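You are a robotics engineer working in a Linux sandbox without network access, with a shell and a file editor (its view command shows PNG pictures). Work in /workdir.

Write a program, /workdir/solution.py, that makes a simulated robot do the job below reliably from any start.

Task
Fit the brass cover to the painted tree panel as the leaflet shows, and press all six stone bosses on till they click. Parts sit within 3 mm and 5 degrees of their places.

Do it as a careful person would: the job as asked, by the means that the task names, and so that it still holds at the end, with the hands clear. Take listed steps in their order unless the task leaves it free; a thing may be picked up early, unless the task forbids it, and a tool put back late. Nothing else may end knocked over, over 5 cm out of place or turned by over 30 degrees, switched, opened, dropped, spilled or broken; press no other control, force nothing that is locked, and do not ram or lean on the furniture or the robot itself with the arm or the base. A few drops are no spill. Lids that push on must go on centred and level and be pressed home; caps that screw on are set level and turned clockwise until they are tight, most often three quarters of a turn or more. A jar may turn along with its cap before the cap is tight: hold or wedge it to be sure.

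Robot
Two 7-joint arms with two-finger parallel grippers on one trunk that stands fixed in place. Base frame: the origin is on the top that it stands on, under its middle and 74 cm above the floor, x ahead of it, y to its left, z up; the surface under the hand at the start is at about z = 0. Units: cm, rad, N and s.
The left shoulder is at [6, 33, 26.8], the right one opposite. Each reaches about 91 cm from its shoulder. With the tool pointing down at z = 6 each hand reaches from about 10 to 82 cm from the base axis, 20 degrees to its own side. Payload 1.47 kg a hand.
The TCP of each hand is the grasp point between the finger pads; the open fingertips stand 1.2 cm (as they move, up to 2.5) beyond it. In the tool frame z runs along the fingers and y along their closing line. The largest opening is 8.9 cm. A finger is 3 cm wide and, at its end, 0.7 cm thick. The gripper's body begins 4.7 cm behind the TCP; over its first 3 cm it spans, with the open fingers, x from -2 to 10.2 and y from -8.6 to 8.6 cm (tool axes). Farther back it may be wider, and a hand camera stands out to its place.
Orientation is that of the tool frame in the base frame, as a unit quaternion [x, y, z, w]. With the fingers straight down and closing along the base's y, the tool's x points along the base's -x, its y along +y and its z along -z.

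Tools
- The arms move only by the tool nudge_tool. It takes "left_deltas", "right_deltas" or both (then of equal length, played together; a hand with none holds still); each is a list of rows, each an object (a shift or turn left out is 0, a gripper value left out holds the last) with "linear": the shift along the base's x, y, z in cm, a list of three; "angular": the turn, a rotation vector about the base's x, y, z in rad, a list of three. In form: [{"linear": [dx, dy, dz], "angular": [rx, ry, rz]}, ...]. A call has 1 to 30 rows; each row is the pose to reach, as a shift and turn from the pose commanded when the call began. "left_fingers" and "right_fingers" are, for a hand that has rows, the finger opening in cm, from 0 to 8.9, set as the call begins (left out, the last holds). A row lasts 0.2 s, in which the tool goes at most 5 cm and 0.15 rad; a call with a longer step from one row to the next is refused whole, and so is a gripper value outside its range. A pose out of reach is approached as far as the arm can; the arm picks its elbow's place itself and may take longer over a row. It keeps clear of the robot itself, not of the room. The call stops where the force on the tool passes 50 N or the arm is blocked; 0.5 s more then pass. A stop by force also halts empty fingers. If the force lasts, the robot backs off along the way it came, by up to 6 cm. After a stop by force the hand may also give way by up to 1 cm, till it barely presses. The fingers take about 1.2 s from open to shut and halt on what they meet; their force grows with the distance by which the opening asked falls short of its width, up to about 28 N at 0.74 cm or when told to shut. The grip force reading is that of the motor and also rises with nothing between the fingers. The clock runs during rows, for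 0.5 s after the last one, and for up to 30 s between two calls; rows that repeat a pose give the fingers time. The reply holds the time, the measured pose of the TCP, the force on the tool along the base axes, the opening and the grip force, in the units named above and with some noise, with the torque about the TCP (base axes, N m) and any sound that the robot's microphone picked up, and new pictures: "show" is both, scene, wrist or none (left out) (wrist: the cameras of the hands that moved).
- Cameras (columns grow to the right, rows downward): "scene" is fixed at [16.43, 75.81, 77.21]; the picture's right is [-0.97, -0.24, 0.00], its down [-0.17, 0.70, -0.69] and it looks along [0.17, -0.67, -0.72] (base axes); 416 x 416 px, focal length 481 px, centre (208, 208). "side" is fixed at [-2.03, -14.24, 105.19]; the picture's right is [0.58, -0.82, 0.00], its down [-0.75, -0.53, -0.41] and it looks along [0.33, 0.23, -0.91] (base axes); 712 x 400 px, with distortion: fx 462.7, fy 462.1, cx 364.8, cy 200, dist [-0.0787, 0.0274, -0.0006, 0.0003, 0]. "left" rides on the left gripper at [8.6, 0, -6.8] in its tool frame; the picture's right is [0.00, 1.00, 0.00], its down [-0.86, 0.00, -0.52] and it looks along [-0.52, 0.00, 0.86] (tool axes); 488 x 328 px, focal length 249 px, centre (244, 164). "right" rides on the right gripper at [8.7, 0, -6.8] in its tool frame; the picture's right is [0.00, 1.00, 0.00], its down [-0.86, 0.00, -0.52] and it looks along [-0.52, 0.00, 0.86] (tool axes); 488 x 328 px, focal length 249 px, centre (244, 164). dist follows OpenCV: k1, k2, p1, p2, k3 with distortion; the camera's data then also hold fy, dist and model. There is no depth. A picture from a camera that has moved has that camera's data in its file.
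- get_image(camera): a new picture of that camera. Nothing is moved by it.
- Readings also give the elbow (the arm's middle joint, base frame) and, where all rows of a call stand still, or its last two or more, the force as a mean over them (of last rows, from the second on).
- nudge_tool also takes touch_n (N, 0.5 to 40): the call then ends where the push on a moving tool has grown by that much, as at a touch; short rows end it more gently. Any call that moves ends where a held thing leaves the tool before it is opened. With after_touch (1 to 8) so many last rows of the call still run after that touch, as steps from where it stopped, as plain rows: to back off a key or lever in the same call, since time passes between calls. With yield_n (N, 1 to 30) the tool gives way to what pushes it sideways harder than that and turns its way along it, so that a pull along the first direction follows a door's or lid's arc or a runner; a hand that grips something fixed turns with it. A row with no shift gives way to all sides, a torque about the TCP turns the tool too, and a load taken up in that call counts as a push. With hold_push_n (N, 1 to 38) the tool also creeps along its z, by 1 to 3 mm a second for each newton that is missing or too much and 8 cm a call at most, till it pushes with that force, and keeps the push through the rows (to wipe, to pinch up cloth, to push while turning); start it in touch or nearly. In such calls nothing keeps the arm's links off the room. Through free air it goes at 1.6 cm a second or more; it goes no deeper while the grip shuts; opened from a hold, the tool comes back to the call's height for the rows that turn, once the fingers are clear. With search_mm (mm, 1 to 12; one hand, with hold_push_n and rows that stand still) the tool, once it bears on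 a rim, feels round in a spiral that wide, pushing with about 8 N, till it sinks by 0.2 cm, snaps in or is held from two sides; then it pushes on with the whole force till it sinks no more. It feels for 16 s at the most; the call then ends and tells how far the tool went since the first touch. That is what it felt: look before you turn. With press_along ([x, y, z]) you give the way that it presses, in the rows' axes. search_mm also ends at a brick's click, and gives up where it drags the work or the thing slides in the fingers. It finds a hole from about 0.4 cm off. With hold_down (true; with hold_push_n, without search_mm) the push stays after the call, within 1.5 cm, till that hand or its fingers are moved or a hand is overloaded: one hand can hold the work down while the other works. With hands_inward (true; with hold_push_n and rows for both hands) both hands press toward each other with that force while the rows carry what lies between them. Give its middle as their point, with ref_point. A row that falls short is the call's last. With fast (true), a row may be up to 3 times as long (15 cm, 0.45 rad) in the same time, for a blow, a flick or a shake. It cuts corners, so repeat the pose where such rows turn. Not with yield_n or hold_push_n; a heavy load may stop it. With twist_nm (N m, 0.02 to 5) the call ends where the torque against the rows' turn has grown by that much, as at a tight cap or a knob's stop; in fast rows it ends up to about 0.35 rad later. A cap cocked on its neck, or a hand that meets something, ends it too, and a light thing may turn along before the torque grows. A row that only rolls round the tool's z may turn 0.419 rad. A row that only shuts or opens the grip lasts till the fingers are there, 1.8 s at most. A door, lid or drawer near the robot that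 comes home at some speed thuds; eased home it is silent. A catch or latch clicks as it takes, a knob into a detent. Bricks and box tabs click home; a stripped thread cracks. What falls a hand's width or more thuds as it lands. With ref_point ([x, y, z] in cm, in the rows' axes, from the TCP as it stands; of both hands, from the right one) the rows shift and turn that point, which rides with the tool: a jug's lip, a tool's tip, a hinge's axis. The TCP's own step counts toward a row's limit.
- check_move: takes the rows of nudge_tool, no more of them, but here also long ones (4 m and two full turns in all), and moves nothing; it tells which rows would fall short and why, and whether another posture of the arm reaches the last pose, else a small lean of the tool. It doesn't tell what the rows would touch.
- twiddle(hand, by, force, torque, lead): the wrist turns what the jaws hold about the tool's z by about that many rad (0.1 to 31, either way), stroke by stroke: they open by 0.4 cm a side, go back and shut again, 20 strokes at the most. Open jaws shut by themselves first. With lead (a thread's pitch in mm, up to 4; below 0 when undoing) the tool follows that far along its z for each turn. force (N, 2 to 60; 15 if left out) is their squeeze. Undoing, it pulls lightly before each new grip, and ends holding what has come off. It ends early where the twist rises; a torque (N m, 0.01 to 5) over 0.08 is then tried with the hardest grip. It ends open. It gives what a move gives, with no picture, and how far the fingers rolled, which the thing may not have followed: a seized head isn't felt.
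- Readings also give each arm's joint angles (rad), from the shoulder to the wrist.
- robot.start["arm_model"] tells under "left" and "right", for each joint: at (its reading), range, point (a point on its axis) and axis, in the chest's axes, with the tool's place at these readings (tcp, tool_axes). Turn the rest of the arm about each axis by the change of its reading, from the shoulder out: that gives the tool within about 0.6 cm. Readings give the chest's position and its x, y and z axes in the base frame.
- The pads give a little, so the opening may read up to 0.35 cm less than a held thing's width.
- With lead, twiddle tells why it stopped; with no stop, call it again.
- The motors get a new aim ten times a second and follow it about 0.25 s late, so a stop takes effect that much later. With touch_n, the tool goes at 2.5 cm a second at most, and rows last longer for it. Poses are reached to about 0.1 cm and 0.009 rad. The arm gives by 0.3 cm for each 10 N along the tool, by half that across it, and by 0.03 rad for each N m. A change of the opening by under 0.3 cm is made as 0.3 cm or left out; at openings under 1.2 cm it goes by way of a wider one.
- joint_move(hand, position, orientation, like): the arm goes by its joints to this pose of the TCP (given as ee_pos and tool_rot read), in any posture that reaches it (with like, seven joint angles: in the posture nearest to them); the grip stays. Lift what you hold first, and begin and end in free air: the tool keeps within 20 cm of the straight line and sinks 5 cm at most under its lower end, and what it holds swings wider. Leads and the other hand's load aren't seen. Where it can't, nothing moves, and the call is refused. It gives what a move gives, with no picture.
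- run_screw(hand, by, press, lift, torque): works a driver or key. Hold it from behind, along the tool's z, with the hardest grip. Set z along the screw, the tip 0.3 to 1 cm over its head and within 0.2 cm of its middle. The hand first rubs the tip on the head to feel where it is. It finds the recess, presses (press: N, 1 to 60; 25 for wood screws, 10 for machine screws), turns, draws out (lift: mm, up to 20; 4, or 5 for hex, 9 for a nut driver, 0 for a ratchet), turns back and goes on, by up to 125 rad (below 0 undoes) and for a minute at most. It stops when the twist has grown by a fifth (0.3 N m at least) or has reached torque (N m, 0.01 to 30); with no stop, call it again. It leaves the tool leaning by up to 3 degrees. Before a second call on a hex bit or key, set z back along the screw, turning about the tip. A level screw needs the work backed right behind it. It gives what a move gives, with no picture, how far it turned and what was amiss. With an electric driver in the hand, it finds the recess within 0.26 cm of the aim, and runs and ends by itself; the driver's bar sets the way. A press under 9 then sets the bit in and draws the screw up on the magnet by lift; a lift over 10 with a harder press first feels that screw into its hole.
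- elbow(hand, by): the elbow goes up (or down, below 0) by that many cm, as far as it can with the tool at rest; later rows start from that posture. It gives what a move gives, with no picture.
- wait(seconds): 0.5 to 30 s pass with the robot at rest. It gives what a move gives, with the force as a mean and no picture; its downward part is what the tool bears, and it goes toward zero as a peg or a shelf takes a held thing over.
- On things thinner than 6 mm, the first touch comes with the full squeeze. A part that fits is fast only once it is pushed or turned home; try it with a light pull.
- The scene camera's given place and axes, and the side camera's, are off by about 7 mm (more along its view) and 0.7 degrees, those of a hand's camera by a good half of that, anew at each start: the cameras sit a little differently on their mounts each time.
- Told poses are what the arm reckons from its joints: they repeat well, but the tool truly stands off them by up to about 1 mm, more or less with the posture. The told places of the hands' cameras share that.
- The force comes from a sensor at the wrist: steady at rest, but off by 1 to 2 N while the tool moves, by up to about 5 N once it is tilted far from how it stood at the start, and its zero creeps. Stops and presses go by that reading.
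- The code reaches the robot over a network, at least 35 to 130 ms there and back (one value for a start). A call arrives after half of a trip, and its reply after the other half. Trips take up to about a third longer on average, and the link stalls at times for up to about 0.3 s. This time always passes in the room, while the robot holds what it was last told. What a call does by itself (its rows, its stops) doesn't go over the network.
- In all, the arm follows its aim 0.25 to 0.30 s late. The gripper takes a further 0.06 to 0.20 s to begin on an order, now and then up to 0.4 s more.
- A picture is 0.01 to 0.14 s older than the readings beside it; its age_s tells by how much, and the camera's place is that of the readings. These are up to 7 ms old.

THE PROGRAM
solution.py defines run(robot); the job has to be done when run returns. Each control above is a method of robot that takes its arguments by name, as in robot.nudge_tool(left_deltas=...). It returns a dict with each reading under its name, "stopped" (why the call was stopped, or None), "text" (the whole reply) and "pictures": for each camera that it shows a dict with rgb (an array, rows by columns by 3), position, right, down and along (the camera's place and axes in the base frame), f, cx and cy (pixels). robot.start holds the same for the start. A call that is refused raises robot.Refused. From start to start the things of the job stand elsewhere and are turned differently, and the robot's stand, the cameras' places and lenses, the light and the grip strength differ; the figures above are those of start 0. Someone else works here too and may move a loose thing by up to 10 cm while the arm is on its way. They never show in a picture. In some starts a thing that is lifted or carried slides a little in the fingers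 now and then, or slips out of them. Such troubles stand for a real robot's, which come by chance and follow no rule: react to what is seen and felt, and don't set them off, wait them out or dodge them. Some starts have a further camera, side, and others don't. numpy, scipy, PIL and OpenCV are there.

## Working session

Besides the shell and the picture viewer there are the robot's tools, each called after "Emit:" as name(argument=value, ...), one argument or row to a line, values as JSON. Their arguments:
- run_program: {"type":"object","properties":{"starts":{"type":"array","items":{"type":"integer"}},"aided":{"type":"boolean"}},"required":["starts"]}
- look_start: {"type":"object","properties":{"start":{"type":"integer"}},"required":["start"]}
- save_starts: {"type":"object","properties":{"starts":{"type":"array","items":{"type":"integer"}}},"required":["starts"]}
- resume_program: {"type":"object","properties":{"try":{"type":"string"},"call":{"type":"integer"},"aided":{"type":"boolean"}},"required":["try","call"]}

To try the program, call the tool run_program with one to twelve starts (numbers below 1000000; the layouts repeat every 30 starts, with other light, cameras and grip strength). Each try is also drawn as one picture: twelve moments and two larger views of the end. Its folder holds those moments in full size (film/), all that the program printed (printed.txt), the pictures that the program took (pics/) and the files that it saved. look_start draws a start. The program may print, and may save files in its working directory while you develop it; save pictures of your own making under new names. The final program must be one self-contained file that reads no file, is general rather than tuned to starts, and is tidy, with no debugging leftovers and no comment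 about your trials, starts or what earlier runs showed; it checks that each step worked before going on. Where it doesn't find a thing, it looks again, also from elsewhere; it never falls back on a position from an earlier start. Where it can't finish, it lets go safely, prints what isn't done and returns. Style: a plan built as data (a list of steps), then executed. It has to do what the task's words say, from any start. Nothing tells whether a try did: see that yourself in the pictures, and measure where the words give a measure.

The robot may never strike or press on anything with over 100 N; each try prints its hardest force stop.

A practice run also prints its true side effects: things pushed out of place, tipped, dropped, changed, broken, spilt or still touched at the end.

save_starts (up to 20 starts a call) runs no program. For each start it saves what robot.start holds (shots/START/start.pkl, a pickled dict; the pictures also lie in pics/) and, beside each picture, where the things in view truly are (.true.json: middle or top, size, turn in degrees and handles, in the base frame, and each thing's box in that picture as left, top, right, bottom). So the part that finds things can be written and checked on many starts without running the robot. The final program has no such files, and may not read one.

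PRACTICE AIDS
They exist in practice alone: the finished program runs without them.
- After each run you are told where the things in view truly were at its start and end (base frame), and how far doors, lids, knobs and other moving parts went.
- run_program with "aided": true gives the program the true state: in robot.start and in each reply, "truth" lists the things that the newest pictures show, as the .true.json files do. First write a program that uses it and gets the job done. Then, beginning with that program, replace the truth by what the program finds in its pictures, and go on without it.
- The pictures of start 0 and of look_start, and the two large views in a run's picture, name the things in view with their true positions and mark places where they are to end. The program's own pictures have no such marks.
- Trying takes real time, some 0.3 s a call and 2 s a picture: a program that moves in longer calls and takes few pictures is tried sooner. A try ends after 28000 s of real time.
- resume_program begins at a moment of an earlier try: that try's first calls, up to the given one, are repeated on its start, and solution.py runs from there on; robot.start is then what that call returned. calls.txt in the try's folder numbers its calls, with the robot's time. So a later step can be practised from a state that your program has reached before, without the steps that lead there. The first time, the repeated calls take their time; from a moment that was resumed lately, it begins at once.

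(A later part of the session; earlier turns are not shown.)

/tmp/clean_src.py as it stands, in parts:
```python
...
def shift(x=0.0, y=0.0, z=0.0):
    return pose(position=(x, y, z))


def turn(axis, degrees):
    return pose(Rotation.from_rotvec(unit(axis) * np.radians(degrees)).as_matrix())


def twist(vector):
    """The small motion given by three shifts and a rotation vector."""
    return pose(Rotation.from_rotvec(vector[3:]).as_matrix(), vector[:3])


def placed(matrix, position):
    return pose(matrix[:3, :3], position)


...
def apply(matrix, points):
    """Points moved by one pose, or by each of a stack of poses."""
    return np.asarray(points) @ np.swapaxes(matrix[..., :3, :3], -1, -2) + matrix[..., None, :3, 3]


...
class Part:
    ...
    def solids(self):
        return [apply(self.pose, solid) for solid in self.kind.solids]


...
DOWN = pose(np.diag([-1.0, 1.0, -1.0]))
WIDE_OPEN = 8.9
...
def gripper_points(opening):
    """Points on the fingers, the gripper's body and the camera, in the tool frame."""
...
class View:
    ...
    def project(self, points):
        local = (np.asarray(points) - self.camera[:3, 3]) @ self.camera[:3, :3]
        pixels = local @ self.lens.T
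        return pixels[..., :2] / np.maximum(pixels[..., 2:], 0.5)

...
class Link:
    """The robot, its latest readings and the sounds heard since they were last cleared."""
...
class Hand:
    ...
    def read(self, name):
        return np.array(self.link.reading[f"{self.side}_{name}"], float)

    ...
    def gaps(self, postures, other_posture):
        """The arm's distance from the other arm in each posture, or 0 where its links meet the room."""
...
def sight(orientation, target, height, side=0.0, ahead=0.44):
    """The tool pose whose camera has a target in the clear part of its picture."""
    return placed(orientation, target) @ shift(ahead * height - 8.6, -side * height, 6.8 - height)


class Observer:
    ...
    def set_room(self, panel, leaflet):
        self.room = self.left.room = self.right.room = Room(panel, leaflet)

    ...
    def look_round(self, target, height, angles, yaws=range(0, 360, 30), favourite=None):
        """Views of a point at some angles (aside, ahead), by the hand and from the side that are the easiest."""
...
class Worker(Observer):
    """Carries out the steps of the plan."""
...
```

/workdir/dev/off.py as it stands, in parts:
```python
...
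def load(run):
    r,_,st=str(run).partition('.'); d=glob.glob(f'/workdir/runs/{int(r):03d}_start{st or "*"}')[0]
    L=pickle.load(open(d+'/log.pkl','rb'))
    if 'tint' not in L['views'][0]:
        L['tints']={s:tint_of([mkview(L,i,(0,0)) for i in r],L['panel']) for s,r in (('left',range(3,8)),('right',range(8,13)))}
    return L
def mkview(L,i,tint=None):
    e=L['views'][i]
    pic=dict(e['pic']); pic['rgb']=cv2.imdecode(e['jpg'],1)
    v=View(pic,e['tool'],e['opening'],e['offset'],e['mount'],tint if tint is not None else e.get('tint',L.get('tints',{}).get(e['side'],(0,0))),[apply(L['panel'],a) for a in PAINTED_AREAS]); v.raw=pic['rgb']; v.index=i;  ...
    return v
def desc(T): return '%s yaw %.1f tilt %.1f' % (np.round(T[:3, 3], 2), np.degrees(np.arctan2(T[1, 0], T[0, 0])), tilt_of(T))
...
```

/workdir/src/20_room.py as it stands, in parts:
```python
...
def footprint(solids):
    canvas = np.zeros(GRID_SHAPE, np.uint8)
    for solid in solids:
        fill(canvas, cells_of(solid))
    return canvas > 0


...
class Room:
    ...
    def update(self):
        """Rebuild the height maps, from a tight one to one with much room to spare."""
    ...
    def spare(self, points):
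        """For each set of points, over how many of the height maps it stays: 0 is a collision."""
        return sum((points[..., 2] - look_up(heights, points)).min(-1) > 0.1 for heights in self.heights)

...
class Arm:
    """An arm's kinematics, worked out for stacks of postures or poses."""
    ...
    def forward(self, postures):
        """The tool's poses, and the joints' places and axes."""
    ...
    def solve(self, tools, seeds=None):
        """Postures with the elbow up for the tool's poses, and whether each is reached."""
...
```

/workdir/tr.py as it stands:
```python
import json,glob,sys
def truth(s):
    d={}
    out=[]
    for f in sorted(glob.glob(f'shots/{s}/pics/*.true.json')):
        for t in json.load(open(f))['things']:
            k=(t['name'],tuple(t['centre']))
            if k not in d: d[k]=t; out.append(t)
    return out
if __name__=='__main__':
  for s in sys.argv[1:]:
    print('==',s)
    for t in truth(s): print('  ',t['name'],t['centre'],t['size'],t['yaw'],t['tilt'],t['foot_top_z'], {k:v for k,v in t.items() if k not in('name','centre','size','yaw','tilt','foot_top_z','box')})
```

```bash
cd /workdir && for s in 12 29 14; do echo == $s; grep -n "STEP set the bottom right red" -A 500 runs/015_start$s/printed.txt | grep -v " \.[0-9]* t[0-9]* joint [lr]  -> .* w8.8[0-9] *\(stops so far[^|]*\)\?$" | cut -c1-220 | head -40; done
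```

```text
== 12
312:STEP set the bottom right red stone boss t424
313-   .284 t427 nudge l {'left_fingers': 8.9} -> [21.92, 1.97, 14.23] F[-0.8, 0.2, 0.3] w8.89 
325-   .305 t450 nudge r {'right_fingers': 8.9} -> [38.64, -46.13, 42.06] F[0.3, -0.4, -0.4] w8.89 
336- SUR#42 brass arch v79 [ 19.36 -28.59   1.8 ] yaw 9.9 tilt 0.0 misfit 0.053 gain 0.38
337- SUR#43 red stone boss v79 [11.01 20.28  1.13] yaw -16.0 tilt 85.7 misfit 0.108 gain 0.54
338- SUR#44 green stone boss v79 [18.87 25.47  1.85] yaw 0.0 tilt 0.0 misfit 0.147 gain 0.49
339- SUR#45 green stone boss v79 [43.66 24.43  1.85] yaw 0.0 tilt 0.0 misfit 0.096 gain 0.60
345- REC#46 green stone boss v97 [18.97 25.6   1.85] yaw 0.0 tilt 0.0 misfit 0.062 gain 1.58 TRUE [-0.17 -0.1   0.06] green s yaw 12.0 tilt 0
346-SETBACK joint_move was refused: it found no way there; nothing moved
347-set the bottom right red stone boss: joint_move was refused: it found no way there; nothing moved
348-   .334 t491 nudge r {'right_fingers': 8.9} -> [27.94, 20.07, 8.6] F[-0.2, -0.4, -0.4] w8.89 
349-   .335 t492 nudge r  -> [27.99, 20.09, 11.5] F[-0.1, -0.5, -0.3] w8.89 
369- SUR#47 brass arch v100 [ 19.41 -28.62   1.8 ] yaw 9.8 tilt 0.0 misfit 0.038 gain 0.44
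370- SUR#48 red stone boss v100 [10.99 20.34  1.11] yaw -53.5 tilt 88.2 misfit 0.113 gain 0.50
371- SUR#49 green stone boss v100 [43.65 24.44  1.85] yaw 0.0 tilt 0.0 misfit 0.099 gain 0.77
372- SUR#50 green stone boss v100 [18.92 25.51  1.85] yaw 0.0 tilt 0.0 misfit 0.139 gain 0.45
378- REC#51 green stone boss v117 [43.61 24.57  1.85] yaw 0.0 tilt 0.0 misfit 0.066 gain 1.59 TRUE [-0.01 -0.07  0.06] green s yaw -11.0 tilt 0
384- REC#52 green stone boss v120 [18.98 25.63  1.85] yaw 0.0 tilt 0.0 misfit 0.063 gain 1.57 TRUE [-0.18 -0.13  0.06] green s yaw 12.0 tilt 0
413- SUR#53 brass arch v123 [ 19.47 -28.6    1.8 ] yaw 10.0 tilt 0.0 misfit 0.042 gain 0.33
414- SUR#54 red stone boss v123 [10.87 20.26  1.07] yaw 44.6 tilt 83.1 misfit 0.128 gain 0.60
415- SUR#55 green stone boss v123 [43.62 24.49  1.85] yaw 0.0 tilt 0.0 misfit 0.094 gain 0.47
416- SUR#56 green stone boss v123 [18.77 25.45  1.85] yaw 0.0 tilt 0.0 misfit 0.117 gain 0.67
422- REC#57 green stone boss v141 [43.59 24.55  1.85] yaw 0.0 tilt 0.0 misfit 0.070 gain 1.59 TRUE [ 0.01 -0.05  0.06] green s yaw -11.0 tilt 0
428- REC#58 green stone boss v144 [18.95 25.64  1.85] yaw 0.0 tilt 0.0 misfit 0.064 gain 1.57 TRUE [-0.15 -0.14  0.06] green s yaw 12.0 tilt 0
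433-   .456 t653 joint r  -> [15.43, -59.67, 31.65] F[-0.7, 1.2, -0.3] w8.89 stops so far: 1, the hardest at 65 N | stopped (right hand): the force on the tool passed its limit at 65 N (
434-SETBACK the right hand was stopped on its way: stopped (right hand): the force on the tool passed its limit at 65 N (the readings are from after the stop); the commanded pose is now the measured one
435-set the bottom right red stone boss: the right hand was stopped on its way: stopped (right hand): the force on the tool passed its limit at 65 N (the readings are from after the stop); the commanded pose is now the m
455- SUR#59 brass arch v149 [ 19.39 -28.59   1.8 ] yaw 9.9 tilt 0.0 misfit 0.045 gain 0.31
456- SUR#60 red stone boss v149 [10.9  20.3   1.05] yaw -27.8 tilt 84.4 misfit 0.121 gain 0.43
457- SUR#61 green stone boss v149 [43.61 24.39  1.85] yaw 0.0 tilt 0.0 misfit 0.127 gain 0.81
458- SUR#62 green stone boss v149 [18.85 25.51  1.85] yaw 0.0 tilt 0.0 misfit 0.153 gain 0.51
464- REC#63 green stone boss v166 [43.6  24.54  1.85] yaw 0.0 tilt 0.0 misfit 0.064 gain 1.59 TRUE [-0.   -0.04  0.06] green s yaw -11.0 tilt 0
470- REC#64 green stone boss v169 [18.94 25.61  1.85] yaw 0.0 tilt 0.0 misfit 0.065 gain 1.56 TRUE [-0.14 -0.11  0.06] green s yaw 12.0 tilt 0
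499- SUR#65 brass arch v172 [ 19.47 -28.62   1.8 ] yaw 10.0 tilt 0.0 misfit 0.042 gain 0.34
500- SUR#66 red stone boss v172 [10.87 20.26  1.07] yaw -40.3 tilt 83.4 misfit 0.149 gain 0.58
501- SUR#67 green stone boss v172 [43.62 24.52  1.85] yaw 0.0 tilt 0.0 misfit 0.130 gain 0.46
502- SUR#68 green stone boss v172 [18.77 25.45  1.85] yaw 0.0 tilt 0.0 misfit 0.134 gain 0.66
508- REC#69 green stone boss v190 [43.62 24.56  1.85] yaw 0.0 tilt 0.0 misfit 0.057 gain 1.60 TRUE [-0.02 -0.06  0.06] green s yaw -11.0 tilt 0
514- REC#70 green stone boss v193 [18.96 25.61  1.85] yaw 0.0 tilt 0.0 misfit 0.062 gain 1.57 TRUE [-0.16 -0.11  0.06] green s yaw 12.0 tilt 0
526-SETBACK the right hand finds no clear way
== 29
392:STEP set the bottom right red stone boss t594
393-   .372 t596 nudge l {'left_fingers': 8.9} -> [21.94, 2.15, 14.04] F[0.0, -0.1, 0.2] w8.89 
413- SUR#53 brass arch v106 [ 34.05 -22.5    1.8 ] yaw -96.8 tilt 0.0 misfit 0.022 gain 0.65
414- SUR#54 red stone boss v106 [16.8  30.86  2.1 ] yaw 178.6 tilt 17.6 misfit 0.101 gain 0.50
415- SUR#55 green stone boss v106 [43.2   7.37  1.85] yaw 0.0 tilt 0.0 misfit 0.108 gain 1.05
416- SUR#56 green stone boss v106 [40.13 26.47  1.85] yaw 0.0 tilt 0.0 misfit 0.136 gain 0.82
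422- REC#57 green stone boss v123 [43.2   7.31  1.85] yaw 0.0 tilt 0.0 misfit 0.064 gain 1.56 TRUE [ 0.   -0.11  0.06] green s yaw -69.0 tilt 0
426- REC#58 green stone boss v126 [40.18 26.43  1.85] yaw 0.0 tilt 0.0 misfit 0.062 gain 1.56 TRUE [ 0.02 -0.13  0.06] green s yaw -88.0 tilt 0
455- SUR#59 brass arch v129 [ 34.04 -22.53   1.8 ] yaw -96.5 tilt 0.0 misfit 0.031 gain 0.52
456- SUR#60 green stone boss v129 [43.25  7.33  1.85] yaw 0.0 tilt 0.0 misfit 0.078 gain 0.73
457- SUR#61 red stone boss v129 [16.78 30.9   2.05] yaw 135.2 tilt 6.0 misfit 0.069 gain 0.56
458- SUR#62 green stone boss v129 [40.16 26.46  1.85] yaw 0.0 tilt 0.0 misfit 0.085 gain 0.81
464- REC#63 green stone boss v147 [43.25  7.31  1.85] yaw 0.0 tilt 0.0 misfit 0.063 gain 1.57 TRUE [-0.05 -0.11  0.06] green s yaw -69.0 tilt 0
468- REC#64 green stone boss v150 [40.17 26.43  1.85] yaw 0.0 tilt 0.0 misfit 0.066 gain 1.55 TRUE [ 0.03 -0.13  0.06] green s yaw -88.0 tilt 0
482-   .507 t828 joint r  -> [16.28, -60.06, 32.1] F[0.0, -0.4, 0.4] w8.89 stops so far: 1, the hardest at 60 N | stopped (right hand): the force on the tool passed its limit at 60 N (
483-SETBACK the right hand was stopped on its way: stopped (right hand): the force on the tool passed its limit at 60 N (the readings are from after the stop); the commanded pose is now the measured one
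484-set the bottom right red stone boss: the right hand was stopped on its way: stopped (right hand): the force on the tool passed its limit at 60 N (the readings are from after the stop); the commanded pose is now the m
504- SUR#65 brass arch v164 [ 34.05 -22.52   1.8 ] yaw -96.8 tilt 0.0 misfit 0.027 gain 0.80
505- SUR#66 green stone boss v164 [43.17  7.34  1.85] yaw 0.0 tilt 0.0 misfit 0.101 gain 0.65
506- SUR#67 green stone boss v164 [40.12 26.47  1.85] yaw 0.0 tilt 0.0 misfit 0.113 gain 0.70
507- SUR#68 red stone boss v164 [16.86 30.75  1.94] yaw 94.2 tilt 36.5 misfit 0.063 gain 0.48
508- SUR#69 red stone boss v164 [16.75 30.87  2.03] yaw 94.0 tilt 14.6 misfit 0.087 gain 0.47
513- REC#70 green stone boss v181 [43.22  7.31  1.85] yaw 0.0 tilt 0.0 misfit 0.058 gain 1.56 TRUE [-0.02 -0.11  0.06] green s yaw -69.0 tilt 0
517- REC#71 green stone boss v184 [40.19 26.45  1.85] yaw 0.0 tilt 0.0 misfit 0.060 gain 1.56 TRUE [ 0.01 -0.15  0.06] green s yaw -88.0 tilt 0
547- SUR#72 brass arch v187 [ 34.05 -22.5    1.8 ] yaw -96.7 tilt 0.0 misfit 0.028 gain 0.66
548- SUR#73 green stone boss v187 [43.19  7.37  1.85] yaw 0.0 tilt 0.0 misfit 0.083 gain 0.73
549- SUR#74 green stone boss v187 [40.15 26.51  1.85] yaw 0.0 tilt 0.0 misfit 0.089 gain 0.80
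550- SUR#75 red stone boss v187 [16.76 30.89  2.  ] yaw 178.3 tilt 8.7 misfit 0.072 gain 0.56
556- REC#76 green stone boss v205 [43.24  7.31  1.85] yaw 0.0 tilt 0.0 misfit 0.057 gain 1.56 TRUE [-0.04 -0.11  0.06] green s yaw -69.0 tilt 0
560- REC#77 green stone boss v208 [40.17 26.44  1.85] yaw 0.0 tilt 0.0 misfit 0.058 gain 1.56 TRUE [ 0.03 -0.14  0.06] green s yaw -88.0 tilt 0
580-   .653 t1091 joint r  -> [9.58, -59.56, 31.16] F[0.2, -0.4, 0.0] w8.89 stops so far: 2, the hardest at 60 N | stopped (right hand): the force on the tool passed its limit at 50 N (
581-SETBACK the right hand was stopped on its way: stopped (right hand): the force on the tool passed its limit at 50 N (the readings are from after the stop); the commanded pose is now the measured one
582-set the bottom right red stone boss: the right hand was stopped on its way: stopped (right hand): the force on the tool passed its limit at 50 N (the readings are from after the stop); the commanded pose is now the m
602- SUR#78 brass arch v227 [ 34.04 -22.5    1.8 ] yaw -96.7 tilt 0.0 misfit 0.021 gain 0.80
603- SUR#79 green stone boss v227 [43.18  7.4   1.85] yaw 0.0 tilt 0.0 misfit 0.098 gain 0.66
604- SUR#80 green stone boss v227 [40.11 26.5   1.85] yaw 0.0 tilt 0.0 misfit 0.130 gain 0.68
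605- SUR#81 red stone boss v227 [16.85 30.76  1.99] yaw 135.3 tilt 36.5 misfit 0.067 gain 0.46
606- SUR#82 red stone boss v227 [16.77 30.86  2.09] yaw 177.9 tilt 16.6 misfit 0.094 gain 0.44
611- REC#83 green stone boss v244 [43.22  7.32  1.85] yaw 0.0 tilt 0.0 misfit 0.063 gain 1.56 TRUE [-0.02 -0.12  0.06] green s yaw -69.0 tilt 0
615- REC#84 green stone boss v247 [40.19 26.44  1.85] yaw 0.0 tilt 0.0 misfit 0.058 gain 1.57 TRUE [ 0.01 -0.14  0.06] green s yaw -88.0 tilt 0
== 14
288:STEP set the bottom right red stone boss t401
289-   .264 t403 nudge l {'left_fingers': 8.9} -> [26.91, -3.08, 14.1] F[-0.4, 0.4, -0.4] w8.87 
293- REC#39 green stone boss v76 [25.53 26.09  1.85] yaw 0.0 tilt 0.0 misfit 0.064 gain 1.54 TRUE [-0.03  0.01  0.06] green s yaw 111.0 tilt 0
305-   .291 t436 nudge r {'right_fingers': 8.9} -> [38.45, -46.07, 41.95] F[-0.5, 0.0, 0.4] w8.87 
315- SUR#40 brass arch v79 [ 31.24 -29.41   1.8 ] yaw 71.9 tilt 0.0 misfit 0.025 gain 0.63
316- SUR#41 red stone boss v79 [16.89 29.46  1.29] yaw -17.7 tilt 95.5 misfit 0.034 gain 0.54
317- SUR#42 green stone boss v79 [25.48 26.05  1.57] yaw 167.9 tilt 33.6 misfit 0.135 gain 0.44
318- SUR#43 green stone boss v79 [45.11 31.59  1.01] yaw -108.3 tilt 132.1 misfit 0.040 gain 0.49
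323- REC#44 green stone boss v97 [25.54 26.08  1.85] yaw 167.9 tilt 0.0 misfit 0.061 gain 1.55 TRUE [-0.04  0.02  0.06] green s yaw 111.0 tilt 0
327- REC#45 green stone boss v100 [45.19 31.58  1.  ] yaw -72.3 tilt 133.0 misfit 0.021 gain 1.37 TRUE [-0.1   0.01  0.1 ] green s yaw -151.0 tilt 133
349- SUR#46 brass arch v103 [ 31.23 -29.4    1.8 ] yaw 72.4 tilt 0.0 misfit 0.032 gain 0.49
350- SUR#47 red stone boss v103 [16.97 29.43  1.24] yaw 35.7 tilt 177.9 misfit 0.038 gain 0.56
351- SUR#48 green stone boss v103 [25.49 26.04  1.85] yaw 0.0 tilt 0.0 misfit 0.143 gain 0.51
352- SUR#49 green stone boss v103 [45.09 31.56  0.98] yaw -107.6 tilt 140.9 misfit 0.026 gain 0.55
353- SUR#50 red stone boss v103 [ -9.42 -61.47   0.65] yaw 0.0 tilt 0.0 misfit 1.249 gain 0.33
354- SUR#51 red stone boss v103 [ -3.93 -60.63   5.15] yaw -58.4 tilt 69.7 misfit 0.896 gain 0.39
356-   .363 t540 joint r  -> [24.22, -64.36, 17.74] F[-0.3, 2.6, 1.7] w8.87 stops so far: 1, the hardest at 78 N | stopped (right hand): the force on the tool passed its limit at 78 N (
357-SETBACK the right hand was stopped on its way: stopped (right hand): the force on the tool passed its limit at 78 N (the readings are from after the stop); the commanded pose is now the measured one
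358-set the bottom right red stone boss: the right hand was stopped on its way: stopped (right hand): the force on the tool passed its limit at 78 N (the readings are from after the stop); the commanded pose is now the m
379- SUR#52 brass arch v121 [ 31.25 -29.4    1.8 ] yaw 71.8 tilt 0.0 misfit 0.025 gain 0.62
380- SUR#53 green stone boss v121 [45.09 31.6   0.96] yaw -93.3 tilt 134.5 misfit 0.032 gain 0.47
381- SUR#54 green stone boss v121 [16.95 29.42  1.29] yaw 174.0 tilt 87.7 misfit 0.047 gain 0.79
382- SUR#55 green stone boss v121 [25.46 26.01  1.85] yaw 0.0 tilt 0.0 misfit 0.188 gain 0.35
383- SUR#56 red stone boss v121 [ -7.98 -62.78   2.92] yaw 120.0 tilt 90.0 misfit 1.000 gain 0.00
```

```bash
cd /workdir && python3 - <<'E'
exec(open('dev/off.py').read())
from PIL import Image
ims=[]
for s in (0,12,29):
    a=np.array(Image.open(f'shots/{s}/pics/'+[f for f in sorted(__import__('os').listdir(f'shots/{s}/pics')) if f.endswith('scene.png')][0]).convert('RGB'))
    ims.append(cv2.resize(a,(488,488)))
top=np.hstack(ims)
L=load('15.0')
idx=[i for i,e in enumerate(L['views']) if e['side']=='right' and e['tool'][1,3]<-38 and e['tool'][0,3]<30]
print(idx,[np.round(L['views'][i]['tool'][:3,3]) for i in idx], L['panel'][:2,3])
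bot=np.hstack([cv2.imdecode(L['views'][i]['jpg'],1) for i in idx[:3]])
cv2.imwrite('v.png',np.vstack([top,bot])[...,::-1])
E
grep -n "^.*\b51[2-4]\b" runs/015_start0/calls.txt | cut -c1-400 | head; grep -n "^4[5][5-6]\b\|^ *45[56]" runs/015_start12/calls.txt | cut -c1-400
```

```text
[21, 105, 130, 154, 158, 184, 197, 230, 254] [array([ 23., -44.,  27.]), array([ 25., -42.,  27.]), array([ 25., -42.,  27.]), array([ 26., -42.,  27.]), array([ 24., -43.,  27.]), array([ 26., -42.,  27.]), array([ 24., -39.,  27.]), array([ 27., -44.,  27.]), array([ 29., -42.,  25.])] [35.88  0.  ]
337:337 513.7 s nudge_tool
338:338 514.9 s nudge_tool
512:512 834.5 s joint_move
513:513 834.7 s get_image
514:514 836.6 s joint_move
455:455 653.4 s joint_move
456:456 656.0 s joint_move
```

View /workdir/v.png

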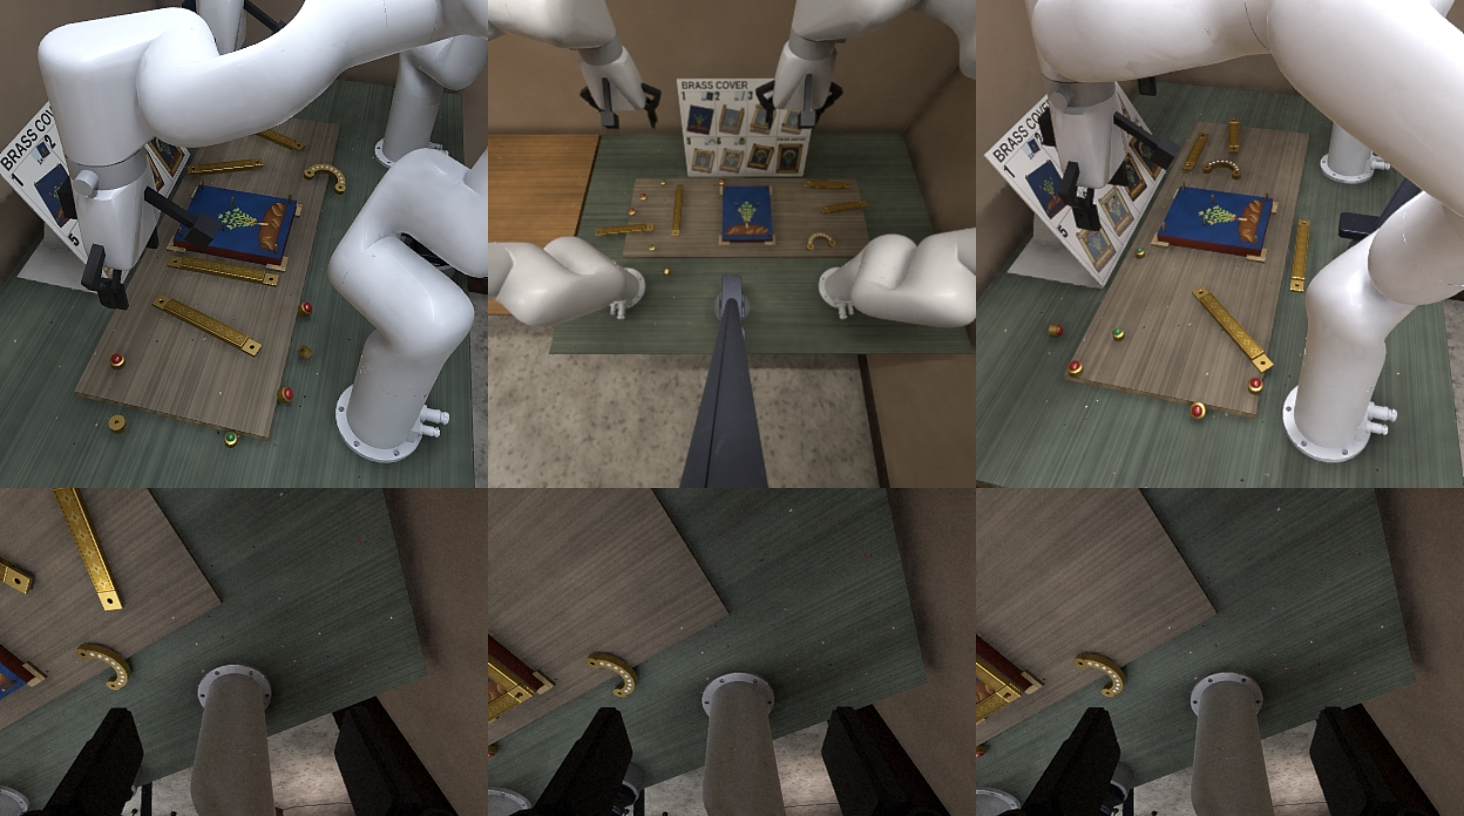

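```bash
cd /workdir && python3 - <<'E'
import numpy as np
from tr import truth
rows=[]
for s in range(30):
    T=truth(s)
    pan=[t for t in T if 'panel' in t['name']][0]['centre']
    out=[]
    for t in T:
        if any(w in t['name'] for w in ('boss','strip','arch')):
            c=np.array(t['centre'])
            d=min(np.hypot(c[0]-6,abs(c[1])-33),np.hypot(c[0],c[1])+4)
            far=max(0,c[0]-pan[0]-12)
            rows.append((c[0]-pan[0],c[1]-pan[1]))
            if d<17 or far>0: out.append('%s(%.0f,%.0f)t%d d%.0f'%(t['name'][:5],c[0],c[1],t['tilt'],d))
    print(s,pan[:2],len(T),' '.join(out))
rows=np.array(rows); print(rows.min(0),rows.max(0))
E
```

```text
0 [35.9, 0.0] 14 red s(20,33)t41 d14 green(18,25)t133 d15
1 [30.9, -5.0] 14 long (48,35)t90 d42 red s(22,32)t0 d16
2 [35.9, -10.0] 14 red s(52,26)t0 d47
3 [35.9, -10.0] 14 short(52,-36)t10 d46 green(50,27)t0 d44
4 [35.9, 0.0] 14 long (48,24)t0 d43 green(23,32)t0 d17
5 [35.9, -15.0] 14 long (50,9)t0 d50
6 [35.9, -10.0] 14 red s(49,-5)t0 d51
7 [30.9, 0.0] 14 brass(19,-26)t0 d15 green(16,20)t0 d17 green(20,39)t0 d16
8 [35.9, 0.0] 14 short(48,-30)t0 d42 red s(49,33)t0 d43 red s(50,43)t144 d46 green(49,27)t0 d44
9 [35.9, -5.0] 14 red s(54,31)t144 d48 green(21,27)t0 d16
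10 [35.9, -10.0] 14 brass(21,-33)t0 d15
11 [35.9, -15.0] 14 short(49,-48)t0 d45 red s(18,22)t135 d16 red s(51,13)t0 d49
12 [30.9, -5.0] 14 brass(21,-28)t0 d16 red s(44,4)t0 d48 red s(11,20)t86 d14 green(44,24)t0 d39 green(19,26)t0 d15
13 [35.9, -5.0] 14 short(52,-35)t10 d46 red s(21,30)t0 d15 green(52,32)t0 d46
14 [35.9, -10.0] 14 red s(50,20)t0 d46 red s(17,30)t180 d12
15 [35.9, -10.0] 14 long (21,28)t0 d16 red s(49,28)t0 d44
16 [30.9, -5.0] 14 long (17,24)t0 d14 brass(21,-27)t0 d16 red s(45,40)t90 d39 red s(18,32)t0 d12 red s(12,-2)t144 d16
17 [35.9, 5.0] 14 
18 [30.9, -5.0] 14 brass(22,-34)t0 d16 red s(47,27)t0 d42 green(46,22)t0 d41
19 [35.9, 0.0] 14 long (20,32)t10 d14 green(48,41)t0 d43
20 [35.9, 0.0] 14 red s(56,28)t90 d50
21 [30.9, -5.0] 14 long (20,34)t0 d14 short(47,-34)t12 d41 red s(46,23)t0 d41 green(47,19)t0 d44
22 [30.9, 0.0] 14 long (44,-0)t0 d48 brass(16,-25)t0 d13 red s(19,24)t0 d16 red s(18,30)t0 d13 green(47,25)t0 d42
23 [35.9, 0.0] 14 green(54,40)t133 d48
24 [35.9, -10.0] 14 short(52,-38)t11 d46 green(51,20)t0 d46
25 [30.9, -5.0] 14 short(44,-22)t0 d39 red s(22,34)t0 d16 red s(44,2)t0 d48 red s(44,27)t0 d38
26 [35.9, -10.0] 14 short(48,-43)t0 d43 red s(52,28)t0 d47 green(48,23)t0 d44
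27 [35.9, -10.0] 14 short(51,-39)t12 d46 red s(49,-6)t0 d50 red s(20,26)t43 d15
28 [30.9, -5.0] 14 red s(45,32)t0 d39 green(18,32)t0 d12
29 [30.9, -5.0] 14 red s(17,31)t0 d11 red s(44,34)t0 d38 red s(51,27)t90 d45 green(43,7)t0 d45
[-19.7 -33.9] [20.1 45. ]
```

```bash
cd /workdir && python3 - <<'E'
exec(open('dev/off.py').read())
L=load('15.0')
v=mkview(L,105)
im=cv2.resize(v.raw,None,fx=2.5,fy=2.5,interpolation=cv2.INTER_CUBIC)
im=np.clip(im.astype(float)*1.8,0,255).astype(np.uint8)
for y in (-60,-62,-64,-66,-68,-70):
    p=v.project(np.array([[x,y,0] for x in (-10,30)]))*2.5+0.75
    cv2.line(im,tuple(p[0].astype(int)),tuple(p[1].astype(int)),(255,255,0),1)
for x in (-4,-6,-8,-10):
    p=v.project(np.array([[x,y,0] for y in (-70,-10)]))*2.5+0.75
    cv2.line(im,tuple(p[0].astype(int)),tuple(p[1].astype(int)),(0,255,255),1)
cv2.imwrite('v.png',im[...,::-1])
E
python3 - <<'E'
import pickle
s=pickle.load(open('/workdir/shots/0/start.pkl','rb'))
print(s.keys()); print(s['arm_model']['right']['range'])
E
```

```text
dict_keys(['stopped', 'text', 'time', 'left_ee_pos', 'left_tool_rot', 'left_wrist_force', 'left_wrist_torque', 'left_gripper_width', 'left_grip_force', 'left_joint angles', 'left_elbow', 'right_ee_pos', 'right_tool_rot', 'right_wrist_force', 'right_wrist_torque', 'right_gripper_width', 'right_grip_force', 'right_joint angles', 'right_elbow', 'chest position', 'chest axes', 'pictures', 'arm_model'])
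[[-3.05433, 3.05433], [-2.02458, 2.05949], [-3.05433, 3.05433], [-0.05236, 3.15905], [-3.05433, 3.05433], [-1.65806, 3.10669], [-3.05433, 3.05433]]
```

View /workdir/v.png

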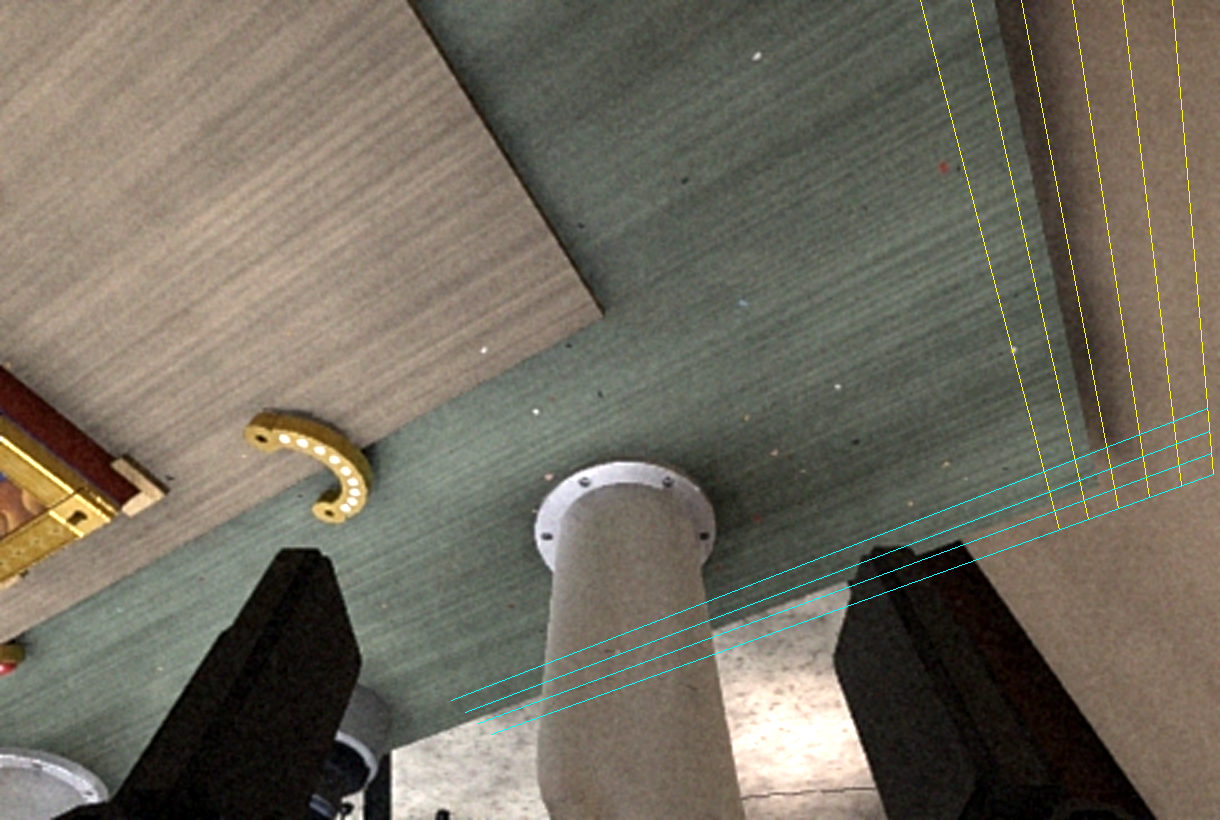

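```bash
cd /workdir
cat > dev/mock.py <<'E'
"""kinematic stand-in: exec after off.py"""
import copy
class Mock:
    class Refused(Exception): pass
    def __init__(self, s=0):
        self.start=pickle.load(open(f'/workdir/shots/{s}/start.pkl','rb')); self.start.pop('pictures')
        self.state=dict(self.start); self.arms={k:Arm(self.start,k) for k in ('left','right')}; self.moves=[]
    def put(self,side,q):
        T=self.arms[side].forward(np.array(q)[None])[0][0]
        self.state=dict(self.state); self.state[side+'_joint angles']=list(q); self.state[side+'_ee_pos']=T[:3,3]; self.state[side+'_tool_rot']=Rotation.from_matrix(T[:3,:3]).as_quat()
        return self.state
    def joint_move(self,hand,position,orientation,like):
        self.moves.append((hand,np.array(position),np.array(like))); return self.put(hand,like)
    def nudge_tool(self,**k):
        for side in ('left','right'):
            if side+'_deltas' in k:
                d=k[side+'_deltas'][-1]; q=np.array(self.state[side+'_joint angles']); T=self.arms[side].forward(q[None])[0][0]
                T=placed(twist(np.r_[0,0,0,d['angular']])@T,T[:3,3]+d['linear'])
                self.put(side,self.arms[side].solve(T[None],q[None])[0][0])
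                if side+'_fingers' in k: self.state[side+'_gripper_width']=k[side+'_fingers']
        return self.state
def worker(px,py,s=0):
    w=Worker(Link(Mock(s))); panel=shift(px,py); w.set_room(panel,panel@shift(16.35))
    for h in w.hands:
        w.link.reading=w.link.robot.put(h.side,h.parked_posture)
        h.view=lambda h=h: h.tool
    return w
def put_loose(room,part):
    top=apply(part.pose,part.kind.vertices)[:,2].max()
    room.loose=np.maximum(room.loose,footprint(part.solids())*(top+0.3)).astype(np.float32); room.update()
E
python3 - <<'E'
exec(open('dev/off.py').read()); exec(open('dev/mock.py').read())
for px,py,t in ((35.9,0,(19.9,32.7,1.05)),(30.9,-5,(10.9,20.3,1.1)),(30.9,-5,(16.8,30.8,1.85)),(35.9,-10,(16.9,29.5,1.2))):
    w=worker(px,py)
    print('==',t)
    try:
        for T in w.look_round(np.array(t),18,[(0.38, 0.5), (-0.38, 0.5), (0, 0.15)]): print(desc(T))
    except Setback as e: print(e)
    for m in w.link.robot.moves: print('  ',m)
E
```

```text
== (19.9, 32.7, 1.05)
== (10.9, 20.3, 1.1)
== (16.8, 30.8, 1.85)
== (16.9, 29.5, 1.2)
```

```bash
cd /workdir && python3 - <<'E'
exec(open('dev/off.py').read()); exec(open('dev/mock.py').read())
w=worker(30.9,-5); t=np.array((16.8,30.8,1.85))
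for h in w.hands:
  for pitch in (0,15,30,45):
    for yaw in (-60,-30,0,30):
        tools=np.array([sight(turn(Z,yaw)@turn(Y,pitch)@DOWN,t,18,*a) for a in [(0.38, 0.5), (-0.38, 0.5), (0, 0.15)]])
        sp=h.room.spare(apply(shift(z=-1)@tools,gripper_points(WIDE_OPEN))); q,ok=h.arm.solve(tools); g=h.gaps(q,h.other.parked_posture)
        print(h.side,pitch,yaw,sp,ok*1,np.round(g),np.round(q[2],1))
E
```

```text
left 0 -60 [0 2 0] [0 0 0] [55. 60. 54.] [ 0.5 -1.3  0.   3.  -0.   1.3  2.6]
left 0 -30 [0 0 0] [0 0 0] [53. 59. 56.] [ 0.3 -1.2  0.   3.  -0.   1.2  2.9]
left 0 0 [0 0 0] [0 0 0] [50. 56. 59.] [ 0.2 -1.2 -0.1  3.  -0.1  1.2 -2.9]
left 0 30 [3 0 0] [0 0 0] [48. 58. 59.] [-0.  -1.3  0.   3.  -0.   1.3 -2.7]
left 15 -60 [0 5 1] [0 1 1] [48. 58. 48.] [ 0.7 -0.7  0.   3.  -0.1  1.1  2.8]
left 15 -30 [0 0 4] [0 1 0] [50. 61. 55.] [ 0.3 -0.6  0.1  2.9  0.   1.1  2.9]
left 15 0 [0 0 5] [1 1 0] [52. 59. 59.] [ 0.3 -0.6 -0.2  2.9 -0.1  1.1 -2.9]
left 15 30 [5 0 1] [1 0 1] [53. 59. 60.] [-0.2 -0.7 -0.   2.9  0.1  1.1 -2.9]
left 30 -60 [0 5 5] [0 1 0] [41. 52. 43.] [ 0.7 -0.2  0.   2.7 -0.1  1.2  2.9]
left 30 -30 [2 5 5] [0 1 0] [48. 61. 54.] [ 0.3 -0.2  0.1  2.7 -0.   1.2  2.9]
left 30 0 [5 4 5] [1 0 0] [53. 60. 60.] [ 0.2 -0.2 -0.2  2.7  0.   1.2 -2.9]
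left 30 30 [5 0 5] [1 0 0] [56. 61. 61.] [-0.2 -0.2 -0.1  2.7  0.1  1.2 -2.9]
left 45 -60 [5 5 5] [0 1 0] [36. 48. 40.] [ 0.9  0.1 -0.1  2.5 -0.2  1.3  2.9]
left 45 -30 [5 5 5] [0 0 0] [47. 60. 54.] [ 0.6  0.2 -0.2  2.4 -0.   1.3  2.9]
left 45 0 [5 5 5] [0 0 0] [54. 61. 61.] [-0.1  0.2  0.2  2.4  0.   1.3 -2.9]
left 45 30 [5 5 5] [1 0 0] [60. 61. 62.] [-0.4  0.2  0.1  2.5  0.1  1.3 -2.9]
right 0 -60 [0 2 0] [1 1 1] [ 0. 14.  9.] [ 1.3  0.5  0.   1.6  0.   1.  -0.8]
right 0 -30 [0 0 0] [1 1 1] [0. 0. 9.] [ 1.3  0.6  0.   1.4  0.   1.1 -1.3]
right 0 0 [0 0 0] [1 1 1] [0. 0. 9.] [ 1.3  0.8  0.   1.2  0.   1.2 -1.8]
right 0 30 [3 0 0] [1 1 1] [10.  0.  9.] [ 1.3  0.9  0.   1.   0.   1.2 -2.3]
right 15 -60 [0 5 1] [1 1 1] [ 0. 15. 11.] [ 1.2  0.4  0.1  1.9  0.3  0.7 -1. ]
right 15 -30 [0 0 4] [1 1 1] [ 6. 14. 13.] [ 1.1  0.6  0.1  1.6  0.3  0.9 -1.6]
right 15 0 [0 0 5] [1 0 1] [ 8. 10. 13.] [ 1.2  0.9  0.1  1.   0.2  1.3 -2. ]
right 15 30 [5 0 1] [1 0 0] [11.  6. 12.] [ 1.2  1.2  0.1  0.5  0.1  1.6 -2.4]
right 30 -60 [0 5 5] [1 1 1] [ 0. 16. 15.] [ 1.   0.4  0.2  2.1  0.8  0.5 -1.6]
right 30 -30 [2 5 5] [1 1 1] [10. 16. 17.] [ 0.9  0.7  0.2  1.6  0.5  0.9 -1.9]
right 30 0 [5 4 5] [1 0 0] [13. 13. 18.] [ 1.   1.3  0.2  0.4  0.3  1.7 -2. ]
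right 30 30 [5 0 5] [0 0 0] [14.  8. 15.] [ 1.1  1.2  0.2  0.5  0.1  1.7 -2.4]
right 45 -60 [5 5 5] [1 1 1] [12. 18. 20.] [ 0.9  0.5  0.2  2.1  1.4  0.5 -2.3]
right 45 -30 [5 5 5] [1 1 1] [15. 20. 22.] [ 0.8  0.8  0.3  1.6  0.7  1.  -2.1]
right 45 0 [5 5 5] [1 0 0] [18. 16. 22.] [ 0.9  1.3  0.4  0.6  0.3  1.6 -2.1]
right 45 30 [5 5 5] [0 0 0] [18. 11. 19.] [ 1.   1.3  0.3  0.5  0.1  1.8 -2.4]
```

```bash
cd /workdir && grep -n -B3 -A3 "SETBACK joint_move was refused\|SETBACK the right hand finds" runs/015_start12/printed.txt | cut -c1-150 | grep -v "^[0-9]*-set the" | head -70
```

```text
343-   .329 t488 joint r  -> [26.68, 28.74, 11.72] F[0.0, -0.7, -0.3] w8.89 
344-   .331 t489 joint r  -> [27.96, 20.0, 8.62] F[0.0, -0.4, -0.4] w8.89 
345- REC#46 green stone boss v97 [18.97 25.6   1.85] yaw 0.0 tilt 0.0 misfit 0.062 gain 1.58 TRUE [-0.17 -0.1   0.06] green s yaw 12.0 tilt 0
346:SETBACK joint_move was refused: it found no way there; nothing moved
348-   .334 t491 nudge r {'right_fingers': 8.9} -> [27.94, 20.07, 8.6] F[-0.2, -0.4, -0.4] w8.89 
349-   .335 t492 nudge r  -> [27.99, 20.09, 11.5] F[-0.1, -0.5, -0.3] w8.89 
--
523-   .584 t886 joint r  -> [22.04, -13.39, 57.18] F[0.2, -0.1, -0.5] w8.89 stops so far: 1, the hardest at 65 N
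524-   .585 t889 joint r  -> [-3.62, -24.99, 57.2] F[0.4, -0.2, -0.5] w8.89 stops so far: 1, the hardest at 65 N
525-   .586 t891 joint r  -> [-7.61, -18.21, 31.17] F[0.1, -0.4, -0.2] w8.89 stops so far: 1, the hardest at 65 N
526:SETBACK the right hand finds no clear way
528-   .588 t897 joint r  -> [-3.59, -24.95, 57.15] F[0.1, -0.6, -0.5] w8.89 stops so far: 1, the hardest at 65 N
529-   .589 t899 joint r  -> [12.17, -10.07, 56.35] F[0.3, -0.6, -0.3] w8.89 stops so far: 1, the hardest at 65 N
--
558-   .632 t972 joint r  -> [26.62, 28.78, 11.75] F[-0.2, -0.6, -0.5] w8.89 stops so far: 1, the hardest at 65 N
559-   .634 t974 joint r  -> [27.98, 20.12, 8.66] F[-0.2, -0.6, -0.8] w8.89 stops so far: 1, the hardest at 65 N
560- REC#75 green stone boss v219 [18.97 25.61  1.85] yaw 0.0 tilt 0.0 misfit 0.059 gain 1.58 TRUE [-0.17 -0.11  0.06] green s yaw 12.0 tilt 0
561:SETBACK joint_move was refused: it found no way there; nothing moved
563-   .637 t977 nudge r {'right_fingers': 8.9} -> [27.98, 20.12, 8.66] F[-0.1, -0.5, -0.7] w8.89 stops so far: 1, the hardest at 65 N
564-   .638 t978 nudge r  -> [27.96, 20.15, 11.5] F[0.0, -0.5, -0.4] w8.89 stops so far: 1, the hardest at 65 N
--
636-   .742 t1163 joint r  -> [26.52, 28.7, 11.68] F[0.3, -0.6, -0.7] w8.89 stops so far: 1, the hardest at 65 N
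637-   .744 t1165 joint r  -> [27.84, 19.99, 8.59] F[0.2, -0.5, -0.2] w8.89 stops so far: 1, the hardest at 65 N
638- REC#86 green stone boss v263 [18.95 25.6   1.85] yaw 0.0 tilt 0.0 misfit 0.062 gain 1.57 TRUE [-0.15 -0.1   0.06] green s yaw 12.0 tilt 0
639:SETBACK joint_move was refused: it found no way there; nothing moved
641-   .747 t1167 nudge r {'right_fingers': 8.9} -> [27.86, 20.03, 8.58] F[0.3, -0.5, -0.2] w8.89 stops so far: 1, the hardest at 65 N
642-   .748 t1169 nudge r  -> [27.85, 19.99, 11.48] F[0.3, -0.6, -0.7] w8.89 stops so far: 1, the hardest at 65 N
--
715-   .854 t1345 joint r  -> [26.46, 28.72, 11.72] F[0.0, -0.5, -0.7] w8.89 stops so far: 1, the hardest at 65 N
716-   .856 t1347 joint r  -> [27.81, 20.01, 8.65] F[-0.3, -0.6, -0.9] w8.89 stops so far: 1, the hardest at 65 N
717- REC#97 green stone boss v308 [18.95 25.58  1.85] yaw 0.0 tilt 0.0 misfit 0.065 gain 1.56 TRUE [-0.15 -0.08  0.06] green s yaw 12.0 tilt 0
718:SETBACK joint_move was refused: it found no way there; nothing moved
720-   .859 t1350 nudge r {'right_fingers': 8.9} -> [27.81, 20.06, 8.63] F[0.0, -0.5, -0.8] w8.89 stops so far: 1, the hardest at 65 N
721-   .860 t1351 nudge r  -> [27.82, 20.05, 11.54] F[0.1, -0.7, -1.0] w8.89 stops so far: 1, the hardest at 65 N
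--
795-   .966 t1530 joint r  -> [26.52, 28.63, 11.8] F[0.5, -0.2, -0.8] w8.89 stops so far: 1, the hardest at 65 N
796-   .968 t1532 joint r  -> [27.77, 20.0, 8.64] F[0.3, -0.4, -0.5] w8.89 stops so far: 1, the hardest at 65 N
797- REC#108 green stone boss v352 [18.97 25.63  1.85] yaw 0.0 tilt 0.0 misfit 0.067 gain 1.57 TRUE [-0.17 -0.13  0.06] green s yaw 12.0 tilt 0
798:SETBACK joint_move was refused: it found no way there; nothing moved
800-   .971 t1535 nudge r {'right_fingers': 8.9} -> [27.79, 19.99, 8.63] F[0.1, -0.5, -0.3] w8.89 stops so far: 1, the hardest at 65 N
801-   .972 t1538 nudge r  -> [27.77, 20.07, 11.49] F[0.1, -0.8, -0.5] w8.89 stops so far: 1, the hardest at 65 N
--
829-   .1013 t1605 joint r  -> [26.66, 28.75, 11.74] F[0.2, -0.7, -0.5] w8.89 stops so far: 1, the hardest at 65 N
830-   .1015 t1607 joint r  -> [27.95, 20.08, 8.53] F[0.3, -0.8, -0.5] w8.89 stops so far: 1, the hardest at 65 N
831- REC#113 green stone boss v371 [18.96 25.61  1.85] yaw 0.0 tilt 0.0 misfit 0.058 gain 1.58 TRUE [-0.16 -0.11  0.06] green s yaw 12.0 tilt 0
832:SETBACK joint_move was refused: it found no way there; nothing moved
834-   .1018 t1610 nudge r {'right_fingers': 8.9} -> [27.97, 20.08, 8.54] F[0.4, -0.8, -0.5] w8.89 stops so far: 1, the hardest at 65 N
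835-   .1019 t1612 nudge r  -> [27.94, 20.12, 11.52] F[0.3, -0.5, -0.8] w8.89 stops so far: 1, the hardest at 65 N
```

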